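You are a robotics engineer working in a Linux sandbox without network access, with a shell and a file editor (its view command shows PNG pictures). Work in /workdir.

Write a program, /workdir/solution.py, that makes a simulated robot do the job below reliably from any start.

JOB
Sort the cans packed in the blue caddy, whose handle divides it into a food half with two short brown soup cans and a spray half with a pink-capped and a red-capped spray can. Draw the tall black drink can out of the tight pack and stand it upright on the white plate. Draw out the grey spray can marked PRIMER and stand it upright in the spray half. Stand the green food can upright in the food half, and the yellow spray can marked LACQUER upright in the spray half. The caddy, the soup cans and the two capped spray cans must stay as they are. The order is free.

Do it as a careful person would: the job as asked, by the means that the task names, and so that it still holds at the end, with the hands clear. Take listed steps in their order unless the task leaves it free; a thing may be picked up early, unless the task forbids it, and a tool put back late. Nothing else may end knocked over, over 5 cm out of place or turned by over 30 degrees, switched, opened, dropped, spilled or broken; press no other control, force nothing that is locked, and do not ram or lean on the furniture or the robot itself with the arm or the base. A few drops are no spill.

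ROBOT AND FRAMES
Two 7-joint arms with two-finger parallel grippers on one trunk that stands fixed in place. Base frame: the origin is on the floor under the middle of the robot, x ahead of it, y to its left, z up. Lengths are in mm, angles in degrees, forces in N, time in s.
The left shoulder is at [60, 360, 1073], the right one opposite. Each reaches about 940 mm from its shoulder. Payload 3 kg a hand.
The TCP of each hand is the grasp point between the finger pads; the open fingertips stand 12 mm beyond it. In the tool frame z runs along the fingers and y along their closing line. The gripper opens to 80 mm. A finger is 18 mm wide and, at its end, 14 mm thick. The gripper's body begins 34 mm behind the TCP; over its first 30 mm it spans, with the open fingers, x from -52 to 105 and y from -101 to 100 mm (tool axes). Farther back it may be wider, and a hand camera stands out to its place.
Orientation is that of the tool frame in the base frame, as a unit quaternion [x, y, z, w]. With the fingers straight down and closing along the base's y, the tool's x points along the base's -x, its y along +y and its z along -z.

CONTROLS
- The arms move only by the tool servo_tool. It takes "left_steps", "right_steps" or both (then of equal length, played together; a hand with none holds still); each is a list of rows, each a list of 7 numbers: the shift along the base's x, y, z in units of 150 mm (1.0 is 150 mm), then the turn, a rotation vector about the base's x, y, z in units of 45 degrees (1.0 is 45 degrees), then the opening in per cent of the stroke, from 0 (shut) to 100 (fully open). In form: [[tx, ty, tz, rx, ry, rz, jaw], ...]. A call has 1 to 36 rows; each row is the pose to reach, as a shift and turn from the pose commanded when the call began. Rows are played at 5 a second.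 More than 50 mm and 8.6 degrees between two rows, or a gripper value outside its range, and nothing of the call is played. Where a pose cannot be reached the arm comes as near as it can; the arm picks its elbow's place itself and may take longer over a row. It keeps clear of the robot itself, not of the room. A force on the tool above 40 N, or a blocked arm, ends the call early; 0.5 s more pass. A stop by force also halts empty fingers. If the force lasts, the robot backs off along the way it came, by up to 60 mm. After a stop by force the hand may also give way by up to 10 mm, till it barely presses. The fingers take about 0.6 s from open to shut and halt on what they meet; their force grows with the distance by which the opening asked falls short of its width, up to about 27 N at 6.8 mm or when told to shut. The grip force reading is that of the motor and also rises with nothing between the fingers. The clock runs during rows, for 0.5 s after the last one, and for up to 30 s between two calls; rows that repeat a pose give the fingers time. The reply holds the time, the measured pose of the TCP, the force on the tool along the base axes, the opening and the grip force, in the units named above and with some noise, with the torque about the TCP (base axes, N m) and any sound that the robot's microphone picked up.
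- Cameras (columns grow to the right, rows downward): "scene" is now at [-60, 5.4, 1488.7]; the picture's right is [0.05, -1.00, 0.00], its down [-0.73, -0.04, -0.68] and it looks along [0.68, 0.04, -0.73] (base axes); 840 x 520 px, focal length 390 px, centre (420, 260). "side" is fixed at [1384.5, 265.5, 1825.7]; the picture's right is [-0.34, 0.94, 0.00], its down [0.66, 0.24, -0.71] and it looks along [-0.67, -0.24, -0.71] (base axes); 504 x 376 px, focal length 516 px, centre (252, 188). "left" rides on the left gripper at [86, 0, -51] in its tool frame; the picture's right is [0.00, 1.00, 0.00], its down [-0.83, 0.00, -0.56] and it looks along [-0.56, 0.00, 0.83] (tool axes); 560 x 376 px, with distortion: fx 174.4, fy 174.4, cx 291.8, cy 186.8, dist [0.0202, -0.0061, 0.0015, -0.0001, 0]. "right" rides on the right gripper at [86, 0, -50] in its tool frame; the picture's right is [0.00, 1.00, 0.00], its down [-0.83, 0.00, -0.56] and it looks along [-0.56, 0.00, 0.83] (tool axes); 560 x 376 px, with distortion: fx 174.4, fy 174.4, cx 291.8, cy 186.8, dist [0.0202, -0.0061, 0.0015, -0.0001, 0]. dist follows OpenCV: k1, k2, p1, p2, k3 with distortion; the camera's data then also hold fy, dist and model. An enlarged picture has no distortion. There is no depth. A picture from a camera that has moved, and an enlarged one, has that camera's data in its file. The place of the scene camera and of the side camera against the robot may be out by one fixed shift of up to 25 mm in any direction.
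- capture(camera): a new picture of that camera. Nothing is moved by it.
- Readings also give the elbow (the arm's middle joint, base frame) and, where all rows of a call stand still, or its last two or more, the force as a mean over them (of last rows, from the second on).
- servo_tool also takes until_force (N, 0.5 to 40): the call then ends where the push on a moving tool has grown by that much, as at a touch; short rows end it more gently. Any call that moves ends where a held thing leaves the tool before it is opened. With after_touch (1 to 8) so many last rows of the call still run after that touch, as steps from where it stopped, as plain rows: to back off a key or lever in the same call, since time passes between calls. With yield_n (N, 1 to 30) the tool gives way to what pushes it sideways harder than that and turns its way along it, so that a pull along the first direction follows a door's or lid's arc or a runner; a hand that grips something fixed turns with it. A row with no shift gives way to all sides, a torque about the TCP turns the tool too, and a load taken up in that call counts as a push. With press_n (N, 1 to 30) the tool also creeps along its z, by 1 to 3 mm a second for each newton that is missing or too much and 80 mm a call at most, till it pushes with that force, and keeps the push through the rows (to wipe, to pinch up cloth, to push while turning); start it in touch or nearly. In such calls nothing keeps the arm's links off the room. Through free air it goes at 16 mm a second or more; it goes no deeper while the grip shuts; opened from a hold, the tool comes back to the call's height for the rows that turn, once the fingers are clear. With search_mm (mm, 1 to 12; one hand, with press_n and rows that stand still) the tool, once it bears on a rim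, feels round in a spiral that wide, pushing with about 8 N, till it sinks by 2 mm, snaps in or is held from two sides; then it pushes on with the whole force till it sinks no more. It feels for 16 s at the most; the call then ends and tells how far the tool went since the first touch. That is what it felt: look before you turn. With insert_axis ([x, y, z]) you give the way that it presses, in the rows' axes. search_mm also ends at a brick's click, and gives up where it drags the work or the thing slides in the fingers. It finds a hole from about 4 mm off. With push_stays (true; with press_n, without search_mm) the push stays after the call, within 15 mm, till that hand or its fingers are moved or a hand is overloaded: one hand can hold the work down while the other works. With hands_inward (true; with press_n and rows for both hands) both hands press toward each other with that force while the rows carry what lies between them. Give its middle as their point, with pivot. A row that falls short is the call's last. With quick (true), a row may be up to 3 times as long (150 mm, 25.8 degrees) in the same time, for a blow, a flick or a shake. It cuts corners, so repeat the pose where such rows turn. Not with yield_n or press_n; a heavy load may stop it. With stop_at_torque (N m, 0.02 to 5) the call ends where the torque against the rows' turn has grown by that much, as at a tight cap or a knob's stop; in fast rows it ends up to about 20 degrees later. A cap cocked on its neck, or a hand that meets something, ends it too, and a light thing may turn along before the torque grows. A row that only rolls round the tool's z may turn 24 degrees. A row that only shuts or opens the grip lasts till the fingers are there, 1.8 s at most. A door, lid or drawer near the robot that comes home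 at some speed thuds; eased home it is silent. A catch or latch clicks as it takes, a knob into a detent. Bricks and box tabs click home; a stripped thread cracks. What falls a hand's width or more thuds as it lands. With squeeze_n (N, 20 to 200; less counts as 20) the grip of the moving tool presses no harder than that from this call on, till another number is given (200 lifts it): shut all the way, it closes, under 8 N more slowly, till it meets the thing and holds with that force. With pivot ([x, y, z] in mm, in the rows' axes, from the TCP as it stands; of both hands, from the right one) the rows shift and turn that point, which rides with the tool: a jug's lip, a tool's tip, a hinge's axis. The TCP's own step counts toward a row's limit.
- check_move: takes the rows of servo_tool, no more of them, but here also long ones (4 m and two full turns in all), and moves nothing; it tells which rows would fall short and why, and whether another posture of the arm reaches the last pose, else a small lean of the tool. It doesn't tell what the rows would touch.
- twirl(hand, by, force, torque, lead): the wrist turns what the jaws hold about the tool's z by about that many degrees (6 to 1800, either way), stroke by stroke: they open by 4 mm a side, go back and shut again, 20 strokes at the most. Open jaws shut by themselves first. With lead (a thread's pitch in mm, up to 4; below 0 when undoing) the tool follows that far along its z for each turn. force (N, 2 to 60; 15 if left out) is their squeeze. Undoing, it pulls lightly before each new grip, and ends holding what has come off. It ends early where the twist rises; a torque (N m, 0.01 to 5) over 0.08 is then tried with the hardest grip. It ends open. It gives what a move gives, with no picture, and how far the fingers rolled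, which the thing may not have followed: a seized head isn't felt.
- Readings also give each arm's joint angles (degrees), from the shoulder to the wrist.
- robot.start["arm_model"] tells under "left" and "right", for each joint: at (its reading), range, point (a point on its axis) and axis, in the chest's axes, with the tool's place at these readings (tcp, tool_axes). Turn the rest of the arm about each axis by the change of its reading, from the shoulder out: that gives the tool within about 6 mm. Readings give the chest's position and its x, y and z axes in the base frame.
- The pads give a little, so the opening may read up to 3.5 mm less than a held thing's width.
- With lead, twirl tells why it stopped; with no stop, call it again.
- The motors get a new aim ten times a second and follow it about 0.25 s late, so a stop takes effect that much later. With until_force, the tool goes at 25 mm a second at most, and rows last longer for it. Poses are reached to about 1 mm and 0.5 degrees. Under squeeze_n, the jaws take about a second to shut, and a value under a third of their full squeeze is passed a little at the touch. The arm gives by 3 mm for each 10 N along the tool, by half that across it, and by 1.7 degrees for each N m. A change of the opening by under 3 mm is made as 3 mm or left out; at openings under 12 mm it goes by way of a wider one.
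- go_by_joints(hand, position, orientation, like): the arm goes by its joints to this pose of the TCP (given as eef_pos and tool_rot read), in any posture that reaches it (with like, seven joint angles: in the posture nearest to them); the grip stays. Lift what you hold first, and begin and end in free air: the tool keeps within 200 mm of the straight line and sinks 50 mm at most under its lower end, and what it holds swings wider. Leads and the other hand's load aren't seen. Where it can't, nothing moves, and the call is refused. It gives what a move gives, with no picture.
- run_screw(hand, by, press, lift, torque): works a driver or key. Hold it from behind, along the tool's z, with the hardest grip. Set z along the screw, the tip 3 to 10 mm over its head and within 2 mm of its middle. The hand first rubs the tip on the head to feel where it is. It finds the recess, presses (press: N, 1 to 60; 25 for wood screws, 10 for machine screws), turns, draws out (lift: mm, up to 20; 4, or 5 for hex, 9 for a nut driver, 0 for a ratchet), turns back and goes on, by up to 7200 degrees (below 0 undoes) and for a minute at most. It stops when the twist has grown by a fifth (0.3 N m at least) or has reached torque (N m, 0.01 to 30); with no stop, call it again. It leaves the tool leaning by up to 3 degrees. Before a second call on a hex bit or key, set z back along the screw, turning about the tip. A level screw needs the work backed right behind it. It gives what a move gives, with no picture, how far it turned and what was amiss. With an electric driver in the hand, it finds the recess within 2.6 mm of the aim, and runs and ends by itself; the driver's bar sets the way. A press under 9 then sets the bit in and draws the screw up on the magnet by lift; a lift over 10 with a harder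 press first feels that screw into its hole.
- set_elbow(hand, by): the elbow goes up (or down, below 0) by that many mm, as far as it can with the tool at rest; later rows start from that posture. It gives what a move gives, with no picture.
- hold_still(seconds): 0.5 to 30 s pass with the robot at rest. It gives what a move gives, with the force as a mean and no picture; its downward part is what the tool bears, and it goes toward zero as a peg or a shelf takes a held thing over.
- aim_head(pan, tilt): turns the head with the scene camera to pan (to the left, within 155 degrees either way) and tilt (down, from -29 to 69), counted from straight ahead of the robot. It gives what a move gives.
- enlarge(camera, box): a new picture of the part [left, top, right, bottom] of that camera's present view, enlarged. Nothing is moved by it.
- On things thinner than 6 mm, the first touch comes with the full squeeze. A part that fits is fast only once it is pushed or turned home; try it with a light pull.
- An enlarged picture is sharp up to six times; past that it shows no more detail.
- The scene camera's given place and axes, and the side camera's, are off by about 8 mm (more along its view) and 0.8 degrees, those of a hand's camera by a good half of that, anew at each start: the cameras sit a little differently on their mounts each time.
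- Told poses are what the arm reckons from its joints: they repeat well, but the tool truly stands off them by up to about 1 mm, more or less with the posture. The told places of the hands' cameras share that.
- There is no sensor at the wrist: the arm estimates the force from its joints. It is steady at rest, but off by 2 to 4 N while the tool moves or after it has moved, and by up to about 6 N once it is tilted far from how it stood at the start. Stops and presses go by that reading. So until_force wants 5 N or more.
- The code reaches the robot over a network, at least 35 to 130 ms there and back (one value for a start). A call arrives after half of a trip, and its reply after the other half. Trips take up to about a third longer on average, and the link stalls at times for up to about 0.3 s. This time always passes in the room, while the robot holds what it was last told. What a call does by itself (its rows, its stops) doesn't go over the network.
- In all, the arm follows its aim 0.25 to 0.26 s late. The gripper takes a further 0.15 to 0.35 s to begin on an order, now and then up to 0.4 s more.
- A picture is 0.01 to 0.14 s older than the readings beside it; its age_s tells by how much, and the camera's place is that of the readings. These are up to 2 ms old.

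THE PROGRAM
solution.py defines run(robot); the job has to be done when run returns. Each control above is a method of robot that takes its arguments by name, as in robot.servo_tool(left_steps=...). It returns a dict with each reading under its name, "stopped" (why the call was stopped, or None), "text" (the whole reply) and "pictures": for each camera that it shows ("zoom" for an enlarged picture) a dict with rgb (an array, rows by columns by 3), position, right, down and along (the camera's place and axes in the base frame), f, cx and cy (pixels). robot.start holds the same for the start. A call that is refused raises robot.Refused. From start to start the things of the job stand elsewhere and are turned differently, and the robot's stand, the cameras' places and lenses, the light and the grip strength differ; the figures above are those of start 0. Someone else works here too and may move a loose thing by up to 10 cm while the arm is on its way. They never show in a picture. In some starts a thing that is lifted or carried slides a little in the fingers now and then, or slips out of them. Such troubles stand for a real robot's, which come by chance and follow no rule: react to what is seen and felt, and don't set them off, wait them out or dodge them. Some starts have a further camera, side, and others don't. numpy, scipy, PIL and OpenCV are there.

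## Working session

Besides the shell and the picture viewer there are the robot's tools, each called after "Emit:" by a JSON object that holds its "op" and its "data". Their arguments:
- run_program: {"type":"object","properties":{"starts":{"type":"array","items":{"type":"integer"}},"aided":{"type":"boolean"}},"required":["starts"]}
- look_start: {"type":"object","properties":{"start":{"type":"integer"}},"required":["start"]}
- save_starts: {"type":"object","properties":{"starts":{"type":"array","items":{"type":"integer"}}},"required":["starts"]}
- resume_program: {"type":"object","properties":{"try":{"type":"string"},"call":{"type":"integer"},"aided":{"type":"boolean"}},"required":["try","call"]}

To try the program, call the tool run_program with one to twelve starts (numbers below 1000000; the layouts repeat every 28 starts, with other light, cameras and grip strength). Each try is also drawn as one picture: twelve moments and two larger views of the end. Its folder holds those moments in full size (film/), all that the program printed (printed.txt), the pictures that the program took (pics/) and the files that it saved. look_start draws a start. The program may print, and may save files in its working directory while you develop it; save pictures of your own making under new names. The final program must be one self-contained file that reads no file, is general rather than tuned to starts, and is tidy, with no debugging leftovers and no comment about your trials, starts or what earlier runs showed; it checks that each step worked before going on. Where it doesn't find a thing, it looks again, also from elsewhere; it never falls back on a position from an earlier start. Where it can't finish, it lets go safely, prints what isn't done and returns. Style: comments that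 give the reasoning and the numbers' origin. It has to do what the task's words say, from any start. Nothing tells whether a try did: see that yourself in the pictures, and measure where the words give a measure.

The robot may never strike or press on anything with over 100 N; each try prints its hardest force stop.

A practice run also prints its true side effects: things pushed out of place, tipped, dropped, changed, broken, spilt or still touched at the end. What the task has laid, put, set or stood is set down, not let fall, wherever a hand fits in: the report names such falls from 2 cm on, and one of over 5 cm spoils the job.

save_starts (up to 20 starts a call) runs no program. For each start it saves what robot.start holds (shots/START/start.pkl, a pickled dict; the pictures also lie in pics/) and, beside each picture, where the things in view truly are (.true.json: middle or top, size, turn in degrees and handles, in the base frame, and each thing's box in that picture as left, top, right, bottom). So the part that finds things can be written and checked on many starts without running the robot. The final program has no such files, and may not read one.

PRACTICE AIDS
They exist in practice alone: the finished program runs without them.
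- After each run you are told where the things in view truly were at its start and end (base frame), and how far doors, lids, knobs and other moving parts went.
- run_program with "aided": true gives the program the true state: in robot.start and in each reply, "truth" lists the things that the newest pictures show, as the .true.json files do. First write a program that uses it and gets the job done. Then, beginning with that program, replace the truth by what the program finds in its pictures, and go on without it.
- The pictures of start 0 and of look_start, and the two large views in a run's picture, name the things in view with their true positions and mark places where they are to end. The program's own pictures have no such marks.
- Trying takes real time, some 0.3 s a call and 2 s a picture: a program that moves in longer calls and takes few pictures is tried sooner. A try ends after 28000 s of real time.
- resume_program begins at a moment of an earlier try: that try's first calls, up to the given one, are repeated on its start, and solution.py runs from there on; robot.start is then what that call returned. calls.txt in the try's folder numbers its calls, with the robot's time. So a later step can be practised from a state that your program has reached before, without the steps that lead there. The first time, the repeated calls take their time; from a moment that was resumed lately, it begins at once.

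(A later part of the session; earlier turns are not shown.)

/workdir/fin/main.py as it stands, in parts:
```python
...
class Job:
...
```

```bash
cd /workdir/fin; sed -n 800,1150p main.py; cat debug.py
```

```text
class Job:
    def __init__(self, robot):
        self.link = Link(robot)
        self.left, self.right = Arm(self.link, 'left'), Arm(self.link, 'right')
        self.busy = None        # the arm that is out of its park
        self.scene = None

    # -------- free air

    def station(self, place, yaw, pitch):
        return self.scene.to_base(place), tool_axes(yaw + self.scene.caddy[3], pitch)

    def withdraw(self):
        """Rise to the free height. Straight up is always clear; once over the cans, the hand
        also turns back to where the arm has the most reach."""
        tcp, axes = self.busy.pose
        yaw, pitch = np.degrees([np.arctan2(-axes[0, 1], axes[1, 1]), np.arcsin(min(1, -axes[2, 2]))])
        height = tcp[2] - self.scene.caddy[2]
        if height < 230:
            self.busy.move((self.scene.above(tcp, 235), axes), step=18, within=10)
        if height < FREE - 15:
            self.busy.move((self.scene.above(tcp, FREE), tool_axes(min(yaw, 50), min(pitch, 70))), 30, within=15)

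    def park(self):
        if self.busy:
            self.withdraw()
            self.busy.move(self.station(*TOURS[self.busy.side][0]), within=30)
            self.busy.roll_elbow(*NEUTRAL)
            self.busy.move((np.array(PARKS[self.busy.side]), tool_axes(0, 90)), within=30)
            self.busy = None

    def use(self, arm):
        """One arm works at a time, as both need the same air."""
        if arm is not self.busy:
            self.park()
            self.busy = arm
            arm.move(self.station(*TOURS[arm.side][0]), within=30)
        self.withdraw()

    # -------- looking

    def find_caddy(self):
        """The first pictures only tell where to look. The left hand looks there from high
        up, on its own side, and goes no lower till the caddy's outline fits."""
        guess, _ = find_caddy_roughly([View(picture) for picture in self.link.readings['pictures'].values()])
        for arm in (self.left, self.right):
            (x, y, _), (park_x, park_y, _) = arm.pose[0], PARKS[arm.side]
            for place in ((x, y), (park_x, y), (park_x, park_y)):       # up, back and aside
                arm.move((np.array([*place, HIGH]), tool_axes(0, 90)), within=50)
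        for back in (0, 60, 120):
            self.scene = Scene(np.array([*np.clip(guess[:2], (500, 50), (620, 400)), HIGH - 360, 0]))
            views = self.tour(self.left, back)
            guess, score = fit_caddy(views, find_caddy_roughly(views)[0])
            if score > CADDY_SEEN:
                self.scene.caddy = guess
                return
        raise Trouble('the caddy is not in sight')

    def tour(self, arm, back=0):
        self.use(arm)
        views = []
        for place, yaw, pitch in TOURS[arm.side]:
            arm.move(self.station(np.add(place, (-back, 0, 0)), yaw, pitch), within=30)
            views.append(arm.look())
        if not arm.camera:
            arm.align(views)
        return views

    def survey(self):
        """Find the caddy and all things afresh: round their last places, else anywhere."""
        scene = self.scene
        scene.seen.clear()
        left, right = self.tour(self.left), self.tour(self.right)
        fits = [fit_caddy(left, near) for near in (scene.caddy, find_caddy_roughly(left)[0])]
        pose, score = max(fits, key=lambda fit: fit[1])
        if score < CADDY_SEEN:
            raise Trouble('the caddy does not fit its model')
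        scene.move_caddy(pose)
        places = scene.to_base(grid(span(240, 4), span(640, 4), [0]))
        for name in PACKED + LOOSE:
            if name in scene.feet:
                scene.follow(name, left if scene.inside(scene.feet[name]) else right)
            else:
                packed = name in PACKED
                scene.locate(name, left if packed else right, places[scene.inside(places) == packed])
        for arm, back in ((self.right, 60), (self.left, 60), (self.right, 120)):
            missing = [name for name in PACKED + LOOSE if name not in scene.seen]
            views = self.tour(arm, back) if missing else []
            for name in missing:
                scene.locate(name, views, places)
        if any(name not in scene.feet for name in PACKED):
            raise Trouble('not all cans in the caddy are in sight')
        # A pillar stands beyond the plate, so the hands keep to the span of the things seen,
        # or to the 490 mm that the caddy's half, a can and the plate take up in a row.
        scene.wall = min([scene.to_caddy(foot)[1] - SHAPES[name].radius for name, foot in scene.feet.items()] + [-490])

    def seek(self, name, grip, yaw):
        """Look afresh for a can from just short of its place, and if need be from elsewhere."""
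        arm, scene = self.busy, self.scene
        for heading, behind in ((yaw, grip.behind), (yaw / 2, grip.behind + 50), (0, 20)):
            axes = tool_axes(heading, 70)
            arm.move((scene.above(scene.feet[name] - behind * unit(axes[:, 2] * [1, 1, 0]), FREE), axes), within=20)
            if scene.follow(name, [arm.look()]):
                return
        raise Trouble(f'the {name} is not seen standing')

    def at_goal(self, name):
        scene = self.scene
        if scene is None or name not in scene.seen:
            return False
        foot = scene.feet[name]
        if name == 'drink can':
            return 'plate' in scene.seen and apart(foot, scene.feet['plate']) < 30
        like = scene.feet['soup can' if name == 'green can' else 'red cap']
        return scene.inside(foot) and scene.to_caddy(foot)[0] * scene.to_caddy(like)[0] > 0

    # -------- taking and setting down

    def choose_yaw(self, name, grip, yaws, preferred):
        """The reachable heading with the most room, up to 15 mm; of equals, the most convenient."""
        rooms = {yaw: self.scene.clearance(name, grip, yaw) for yaw in yaws}
        ranked = sorted(rooms, key=lambda yaw: 0.02 * abs(yaw - preferred) - min(rooms[yaw], 15))
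        foot = self.scene.feet[name]
        for yaw in ranked[:24]:
            # The model is good to about 2 mm, and a brush that slight moves nothing.
            if rooms[yaw] > -2 and self.busy.reaches([grip.pose(foot, yaw, 60), grip.pose(foot, yaw)]):
                return yaw
        raise Impasse(f'there is no clear grip on the {name}')

    def take(self, arm, name, grip, yaws, preferred):
        """Close the fingers on a can, checking at each stage that it still stands where it did."""
        scene = self.scene
        self.use(arm)
        arm.opening = grip.opening
        self.seek(name, grip, preferred)
        yaw = self.choose_yaw(name, grip, yaws, preferred)
        planned = scene.feet[name]
        before = grip.pose(planned, yaw, 60)
        arm.move((scene.above(before[0], FREE), tool_axes(yaw, min(grip.pitch, 70))), step=35, within=10)
        # With the upper arm leaning back, for a can near the trunk, the elbow stays in by itself.
        if grip is SPRAY_GRIP and arm.joints[1] > -10:
            arm.roll_elbow(*TUCKED)
        if not scene.follow(name, [arm.look()]) or apart(scene.feet[name], planned) > 8:
            raise Trouble(f'the {name} is no longer where it was')
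        arm.move(before, step=35, within=10)
        if not scene.unmoved(name, arm.look()):
            raise Trouble(f'the {name} is no longer in front of the fingers')
        arm.move(grip.pose(scene.feet[name], yaw, 45), step=15)
        if arm.feel(grip.pose(scene.feet[name], yaw), 6):
            raise Trouble(f'the hand met something on its way to the {name}')
        arm.move(grip.pose(scene.feet[name], yaw), step=4, within=1.5)
        # 7 mm under its width gives the full force. No more than 10 are asked, so that after
        # a slip the fingers do not close on a spray can's button.
        arm.set_opening(2 * SHAPES[name].radius - 10)
        arm.load = Load(arm, name, grip, yaw)
        if not arm.load.firm:
            raise Trouble(f'the fingers closed to {arm.width:.0f} mm, which is not the {name}')
        return arm.load

    def lift(self, load):
        """Raise a can just clear of its ground and check the grip before it goes any higher."""
        load.arm.move(load.pose(load.foot + 20 * UP), step=7)
        load.check()

    def haul(self, load, goal, yaw):
        """Carry a can straight up, as far as it needs, and over to above its goal. The hand
        turns only on the second leg, so that the wrist does not swing towards the pillar."""
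        scene = self.scene
        corner, height = scene.route(load.name, load.foot, goal)
        if load.foot[2] < scene.caddy[2] + height - 3:
            load.carry_to(scene.above(load.foot, height), load.yaw)
            load.check()
        load.carry_to(scene.above(corner, height), load.yaw)
        load.carry_to(scene.above(goal, height), yaw)

    def feel_down(self, load):
        """Lower a can till it stands, and tell how far its foot is then over the ground.

        The force estimate wanders by a few newtons, so an early touch is tried again. The
        aim lies 8 mm deeper than the can would need if it had not slid at all.
        """
        ground = self.scene.standing(load.name, load.foot)
        gap = np.inf
        for _ in range(4):
            before = gap
            tcp, axes = load.arm.pose
            touched = load.arm.feel((tcp - (load.foot[2] + load.slide - ground[2] + 8) * UP, axes), 5)
            gap = load.foot[2] - ground[2]
            if not touched or gap < 3 or before - gap < 2:
                break
        return gap

    def set_down(self, load):
        """Stand a can on the ground under it, and let go only if the touch came at that height."""
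        ground = self.scene.standing(load.name, load.foot)
        if load.foot[2] > ground[2] + 30:
            load.carry_to(ground + 25 * UP, load.yaw, step=20)
        gap = self.feel_down(load)
        if gap > 5:
            load.measure_slide()
            gap = load.foot[2] - ground[2]
        if gap > 5:
            raise Trouble(f'the {load.name} met something {gap:.0f} mm over the ground')
        self.release(load)
        self.seek(load.name, load.grip, min(load.yaw, 50))

    def release(self, load):
        self.scene.feet[load.name] = self.scene.standing(load.name, load.foot)
        self.scene.seen.discard(load.name)
        load.arm.load = None
        load.arm.set_opening(load.grip.release)
        self.withdraw()

    def let_go(self):
        """After trouble: take a held can back the way it came, stand it down and get clear."""
        load = self.busy and self.busy.load
        if load:
            with suppress(Trouble):
                for pose in reversed(load.trail):
                    if not load.lost:
                        load.arm.move(pose, step=20, within=10)
            with suppress(Trouble):
                if not load.lost and load.arm.width > load.arm.opening + 2:     # it is still held
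                    self.feel_down(load)
            self.release(load)
        elif self.busy:
            self.withdraw()

    # -------- the four cans

    def need_room(self, name, foot):
        if self.scene.room_for(name, foot) < 4:
            raise Impasse(f'there is no room for the {name}')

    def shift_along(self, name):
        """Move a spray can from the end slot up to the capped cans, pinched from above.

        The pinch is slight, so the can is lifted by only 10 mm and moved in short
        stretches: should it slip, it is not dragged far enough to tip.
        """
        scene = self.scene
        capped = min(scene.to_caddy(scene.feet[cap])[1] for cap in ('red cap', 'pink cap'))
        # The capped can's radius, half the opening at release, a finger and 3 mm to spare.
        goal = scene.to_base((END_SLOT[0] - 3, capped - (33 + 36 + 13 + 3), FLOOR_Z))
        self.need_room(name, goal)
        load = self.take(self.left, name, PINCH, [0], 0)
        for foot in np.linspace(scene.feet[name], goal, 5):
            self.left.move(load.pose(foot + 10 * UP), step=7)
            if not load.firm:
                raise Trouble(f'the {name} slipped out of the pinch')
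        self.set_down(load)

    def stow_spray_can(self, name):
        scene = self.scene
        slot = scene.to_base(END_SLOT)
        other = 'lacquer' if name == 'primer' else 'primer'
        if other in scene.feet and apart(scene.feet[other], slot) < 70:
            self.shift_along(other)
        self.need_room(name, slot)
        # Pointing straight away from the shoulder, the hand leaves the elbow where it is.
        ahead, aside = scene.feet[name][:2] - SHOULDERS['right']
        load = self.take(self.right, name, SPRAY_GRIP, range(-30, 91, 2), np.degrees(np.arctan2(aside, ahead)))
        self.lift(load)
        # The hand has to end along the half, but the arm reaches that heading only low down.
        self.haul(load, slot, scene.caddy[3] + 50)
        self.right.roll_elbow(*UPRIGHT)
        load.carry_to(slot + 135 * UP, load.yaw)
        load.carry_to(slot + 60 * UP, scene.caddy[3] + 92, step=15)
        self.set_down(load)

    def serve_drink(self, name):
        scene = self.scene
        if 'plate' not in scene.seen:
            raise Impasse('the plate was not found')
        load = self.take(self.right, name, DRINK_GRIP, range(-20, 61, 2), 25)
        self.lift(load)
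        # From 180 mm short of the plate, the camera sees all of it beside the can.
        self.haul(load, np.array([load.foot[0], scene.feet['plate'][1] + 180, load.foot[2]]), 0)
        for _ in range(4):
            if not scene.follow('plate', [load.look_past()]):
                break
            if apart(load.foot, scene.feet['plate']) < 15:      # its flat well leaves 25 mm all round
                self.set_down(load)
                return
            # Turned by -35 degrees, the hand is narrower towards the pillar than the plate is.
            self.haul(load, scene.feet['plate'], -35)
        raise Trouble('the plate is not seen under the drink can')

    def bring_near(self, name):
        """Only the left arm reaches into the food half from above. The right one fetches a
        can that is too far for it, and stands it a can's width from the caddy's end."""
        spot = self.scene.to_base((-FLOOR_X / 2, -RIM_Y - 75, 0))
        self.need_room(name, spot)
        load = self.take(self.right, name, FOOD_GRIP, range(-20, 91, 4), 20)
        self.lift(load)
        self.haul(load, spot, 70)       # fingers and palm along the caddy's end wall
        self.set_down(load)

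    def stow_food_can(self, name):
        scene = self.scene
        middle = scene.to_caddy((scene.feet['soup can'] + scene.feet['other soup can']) / 2)
        # 4 mm out from the middle of the half, which gives the hand more room at the handle.
        slot = scene.to_base((np.copysign(63, middle[0]), middle[1], FLOOR_Z))
        self.need_room(name, slot)
        if apart(scene.feet[name][:2], SHOULDERS['left']) > STEEP_REACH:
            self.bring_near(name)
        load = self.take(self.left, name, FOOD_GRIP, range(-100, 61, 4), -40)
        self.lift(load)
        self.haul(load, slot, scene.caddy[3])
        self.set_down(load)

    def sort(self, name, step):
        """Do a step till its can is seen standing at its goal. An impasse gets a second look."""
        for attempt in range(ATTEMPTS):
            if name not in self.scene.seen or self.at_goal(name):
                return
            try:
                step(name)
            except Trouble as trouble:
                print(f'{name}: {trouble}')
                if attempt and isinstance(trouble, Impasse) and not (self.busy and self.busy.load):
                    return
                self.let_go()
                self.survey()

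    def work(self):
        self.find_caddy()
        self.survey()
        for _ in range(2):      # the second round is for what the closing survey finds amiss
            self.sort('lacquer', self.stow_spray_can)
            self.sort('primer', self.stow_spray_can)
            self.sort('drink can', self.serve_drink)
            self.sort('green can', self.stow_food_can)
            self.survey()
            if all(map(self.at_goal, GOALS)):
                return


def run(robot):
    job = Job(robot)
    try:
        job.work()
    except Trouble as trouble:
        print(f'Stopped: {trouble}')
    with suppress(Trouble):
        job.let_go()
        job.park()
    for name, goal in GOALS.items():
        print(f'The {name} stands {goal}.' if job.at_goal(name) else f'Not done: the {name} does not stand {goal}.')


# ======== development hooks ========
import pickle as _pk, time as _tm
_LOG=[]; _J=[]
def _t(): return _J[0].link.readings['time_s']
_search=search
def search(shape,views,feet,**k):
    f,s=_search(shape,views,feet,**k); far=feet[apart(feet,f)>25]; far=far[::1+len(far)//4000]
    s2=_search(shape,views,far,**k)[1] if len(far) else 0
    _LOG.append(('search',[n for n in SHAPES if SHAPES[n] is shape][0],[v.no for v in views],f,s,s2,_t())); return f,s
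_look=Arm.look
def _look2(self):
    v=_look(self); v.no=sum(l[0]=='view' for l in _LOG)
    d={k:(x if k!='rgb' else x.astype(np.uint8)) for k,x in v.__dict__.items() if k not in('maps','open')}
    _LOG.append(('view',self.side,d,self.width,self.camera,_t())); return v
Arm.look=_look2
def _wrap(cls,name,what):
    f=getattr(cls,name)
    def g(self,*a,**k):
        r=f(self,*a,**k); _LOG.append((name,what(self,r,*a),_t())); return r
    setattr(cls,name,g)
_wrap(Load,'measure_slide',lambda s,r:(s.name,int(s.slide),s.arm.width))
_wrap(Job,'feel_down',lambda s,r,l:(l.name,round(float(r),1)))
_wrap(Job,'choose_yaw',lambda s,r,n,g,*a:(n,r,round(float(s.scene.clearance(n,g,r)),1)))
_wrap(Job,'take',lambda s,r,arm,n,*a:(n,arm.width,s.link.readings[arm.side+'_finger_force']))
_wrap(Scene,'route',lambda s,r,n,*a:(n,r[1]))
_wrap(Job,'find_caddy',lambda s,r:s.scene.caddy.round(1))
_wrap(Job,'survey',lambda s,r:s.scene.caddy.round(2))
_call=Link.call
def _call2(self,control,**a):
    if len(_LOG)>2500 or self.readings['time_s']>1300: raise RuntimeError('budget')
    try: r=_call(self,control,**a)
    except Trouble as e: _LOG.append(('refused',str(e),_t())); raise
    _LOG.append(('call',control,{k:v for k,v in r.items() if k not in('pictures','text','truth')} if control!='check_move' else r['text'],_t())); return r
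Link.call=_call2
_init=Job.__init__
def _init2(self,robot): _init(self,robot); _J.append(self)
Job.__init__=_init2
_run=run
def run(robot):
    try: _run(robot)
    finally: _pk.dump(_LOG,open('log.pkl','wb'))
```

```bash
cd /workdir/fin; python3 mock.py 0 | grep -v tight | tail -8; cat main.py debug.py > ../solution.py; cat >> ../solution.py <<'EOF'

STEEP_REACH = 0
_bn = Job.bring_near
def _bn2(self, name):
    global STEEP_REACH
    STEEP_REACH = 780
    print('bring_near', self.scene.feet[name])
    _bn(self, name)
    print('brought to', self.scene.feet[name])
Job.bring_near = _bn2
EOF
```

```text
== 0 [670. 190.] [  24. -256.] [ -70. -250.] [ -59. -438.]
The lacquer stands in the spray half.
The primer stands in the spray half.
The drink can stands on the plate.
The green can stands in the food half.
 gap=135 e=0 q4=71 q1=44 q3=25 J=0 | la gap=145 e=0 q4=66 q1=68 q3=43 J=2 | pr gap=141 e=0 q4=67 q1=76 q3=47 J=4 | dr gap=70 e=0 q4=73 q1=72 q3=44 J=0 | gr gap=124 e=0 q4=89 q1=73 q3=45 J=1
182 calls 219 s {'lac': [68.0, -36.0, 4.0], 'gre': [-63.0, 0.0, 4.0], 'pri': [71.0, -114.0, 4.0], 'dri': [-59.0, -438.0, 6.0]}
```

Emit:
{"op": "run_program", "data": {"starts": [200009,200102,200212]}}

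```text
start 200009: the program ran to its end; ended at 308 s after 226 calls; force stops 0; side effects: none; picture: runs/017_start200009/film.png
truly, at the start (base frame, mm): drink can middle [662.0, 226.0, 926.0], turned -90.0 degrees; side plate middle [720.0, -220.0, 849.0], turned -90.0 degrees; primer spray can middle [661.0, 154.0, 934.0], turned -90.0 degrees; caddy top [779.0, 189.0, 844.0], turned -90.0 degrees; can of green lentils middle [621.0, -46.0, 895.0], turned 4.0 degrees; caddy top [662.0, 190.0, 843.0], turned -90.0 degrees; lacquer spray can middle [815.0, -62.0, 930.0], turned 168.0 degrees; primer can button middle [661.0, 154.0, 1037.0], slid to -0.0 (shut 0.0, open 4.0); lid middle [772.0, 306.0, 1035.0], turned -90.0 degrees; lid middle [778.0, 239.0, 997.0], turned -90.0 degrees; can of soup middle [662.0, 303.0, 898.0], turned -90.0 degrees; lacquer can button middle [815.0, -62.0, 1032.0], slid to -0.0 (shut 0.0, open 4.0); air freshener can middle [777.0, 308.0, 943.0], turned -90.0 degrees; carry caddy middle [720.0, 190.0, 945.0], turned -90.0 degrees; penetrating oil can middle [779.0, 239.0, 925.0], turned -90.0 degrees; can of soup middle [661.0, 77.0, 898.0], turned -90.0 degrees
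truly, at the end (base frame, mm): drink can middle [721.0, -218.0, 928.0], turned -152.0 degrees; side plate middle [720.0, -220.0, 849.0], turned -90.0 degrees; primer spray can middle [793.0, 78.0, 935.0], turned -42.0 degrees; caddy top [780.0, 189.0, 843.0], turned -90.0 degrees; can of green lentils middle [657.0, 191.0, 898.0], turned 102.0 degrees; lacquer spray can middle [789.0, 155.0, 935.0], turned -116.0 degrees
truly, parts that move: primer can button slides from 0 (shut) to 4 (open) mm: -0 at the start, -0 to -0 on the way, -0 at the end; lacquer can button slides from 0 (shut) to 4 (open) mm: -0 at the start, -0 to -0 on the way, -0 at the end; paint tin handle turns from 0 (shut) to 205 (open) degrees: -0 at the start, -0 to -0 on the way, -0 at the end
bring_near [621.90569292 -46.55908438 838.5       ]
brought to [666.31464271 -61.87814228 838.5       ]
The lacquer stands in the spray half.
The primer stands in the spray half.
The drink can stands on the plate.
The green can stands in the food half.

start 200102: the program ran to its end; ended at 359 s after 257 calls; force stops 0; side effects: none; picture: runs/017_start200102/film.png
truly, at the start (base frame, mm): drink can middle [662.0, 226.0, 926.0], turned -90.0 degrees; side plate middle [773.0, -226.0, 849.0], turned -76.0 degrees; primer spray can middle [661.0, 154.0, 934.0], turned -90.0 degrees; caddy top [779.0, 189.0, 844.0], turned -90.0 degrees; can of green lentils middle [634.0, -50.0, 895.0], turned -4.0 degrees; caddy top [662.0, 190.0, 843.0], turned -90.0 degrees; lacquer spray can middle [790.0, -60.0, 930.0], turned -90.0 degrees; primer can button middle [661.0, 154.0, 1037.0], slid to -0.0 (shut 0.0, open 4.0); can of soup middle [662.0, 303.0, 898.0], turned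 -90.0 degrees; lid middle [772.0, 306.0, 1035.0], turned -90.0 degrees; lid middle [778.0, 239.0, 997.0], turned -90.0 degrees; carry caddy middle [720.0, 190.0, 945.0], turned -90.0 degrees; can of soup middle [661.0, 77.0, 898.0], turned -90.0 degrees; lacquer can button middle [790.0, -60.0, 1032.0], slid to -0.0 (shut 0.0, open 4.0); air freshener can middle [777.0, 308.0, 943.0], turned -90.0 degrees; penetrating oil can middle [779.0, 239.0, 925.0], turned -90.0 degrees
truly, at the end (base frame, mm): drink can middle [773.0, -225.0, 928.0], turned -148.0 degrees; side plate middle [773.0, -226.0, 849.0], turned -76.0 degrees; primer spray can middle [793.0, 75.0, 934.0], turned -39.0 degrees; caddy top [780.0, 189.0, 843.0], turned -90.0 degrees; can of green lentils middle [658.0, 190.0, 898.0], turned 120.0 degrees; lacquer spray can middle [790.0, 156.0, 934.0], turned -20.0 degrees
truly, parts that move: primer can button slides from 0 (shut) to 4 (open) mm: -0 at the start, -0 to -0 on the way, -0 at the end; lacquer can button slides from 0 (shut) to 4 (open) mm: -0 at the start, -0 to -0 on the way, -0 at the end; paint tin handle turns from 0 (shut) to 205 (open) degrees: -0 at the start, -0 to -0 on the way, -0 at the end
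bring_near [636.32434931 -51.15398698 838.375     ]
green can: the green can is no longer in front of the fingers
bring_near [714.69934931 -94.27898698 837.875     ]
brought to [666.4839058  -61.11858215 837.875     ]
The lacquer stands in the spray half.
The primer stands in the spray half.
The drink can stands on the plate.
The green can stands in the food half.

start 200212: the program ran to its end; ended at 299 s after 225 calls; force stops 0; side effects: none; picture: runs/017_start200212/film.png
truly, at the start (base frame, mm): drink can middle [612.0, 226.0, 926.0], turned -90.0 degrees; side plate middle [725.0, -230.0, 849.0], turned 84.0 degrees; primer spray can middle [611.0, 154.0, 934.0], turned -90.0 degrees; can of green lentils middle [600.0, -60.0, 894.0], turned -90.0 degrees; lacquer spray can middle [708.0, -67.0, 930.0], turned -1.0 degrees; lacquer can button middle [708.0, -67.0, 1032.0], slid to -0.0 (shut 0.0, open 4.0); primer can button middle [611.0, 154.0, 1037.0], slid to -0.0 (shut 0.0, open 4.0); lid middle [722.0, 306.0, 1035.0], turned -90.0 degrees; can of soup middle [612.0, 303.0, 898.0], turned -90.0 degrees; lid middle [728.0, 239.0, 997.0], turned -90.0 degrees; carry caddy middle [670.0, 190.0, 945.0], turned -90.0 degrees; air freshener can middle [727.0, 308.0, 943.0], turned -90.0 degrees; penetrating oil can middle [729.0, 239.0, 925.0], turned -90.0 degrees; can of soup middle [611.0, 77.0, 898.0], turned -90.0 degrees
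truly, at the end (base frame, mm): drink can middle [728.0, -228.0, 928.0], turned -147.0 degrees; side plate middle [725.0, -230.0, 849.0], turned 84.0 degrees; primer spray can middle [742.0, 75.0, 934.0], turned -38.0 degrees; can of green lentils middle [608.0, 190.0, 898.0], turned -13.0 degrees; lacquer spray can middle [739.0, 154.0, 934.0], turned 63.0 degrees
truly, parts that move: lacquer can button slides from 0 (shut) to 4 (open) mm: -0 at the start, -0 to -0 on the way, -0 at the end; primer can button slides from 0 (shut) to 4 (open) mm: -0 at the start, -0 to -0 on the way, -0 at the end; paint tin handle turns from 0 (shut) to 205 (open) degrees: -0 at the start, -0 to -0 on the way, -0 at the end
bring_near [601.58588796 -58.68793066 839.75      ]
brought to [614.20027286 -63.32133296 839.75      ]
The lacquer stands in the spray half.
The primer stands in the spray half.
The drink can stands on the plate.
The green can stands in the food half.
```

```bash
cd /workdir; cp fin/main.py fin/main_v5.py; cp fin/main.py solution.py; python3 -m py_compile solution.py && python3 -m pyflakes solution.py 2>/dev/null; grep -n -i -E "trial|start [0-9]|debug|pickle|open\(|truth|earlier run" solution.py; md5sum solution.py; python3 -c "
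L=[0,3,5,9,13,19,20,22,1,8,16,25]
print([28*(11000+37*i)+l for i,l in enumerate(L)])"
```

```text
5f6d5ffffce7f95dbdf7c218ed5e5fa5  solution.py
[308000, 309039, 310077, 311117, 312157, 313199, 314236, 315274, 316289, 317332, 318376, 319421]
```

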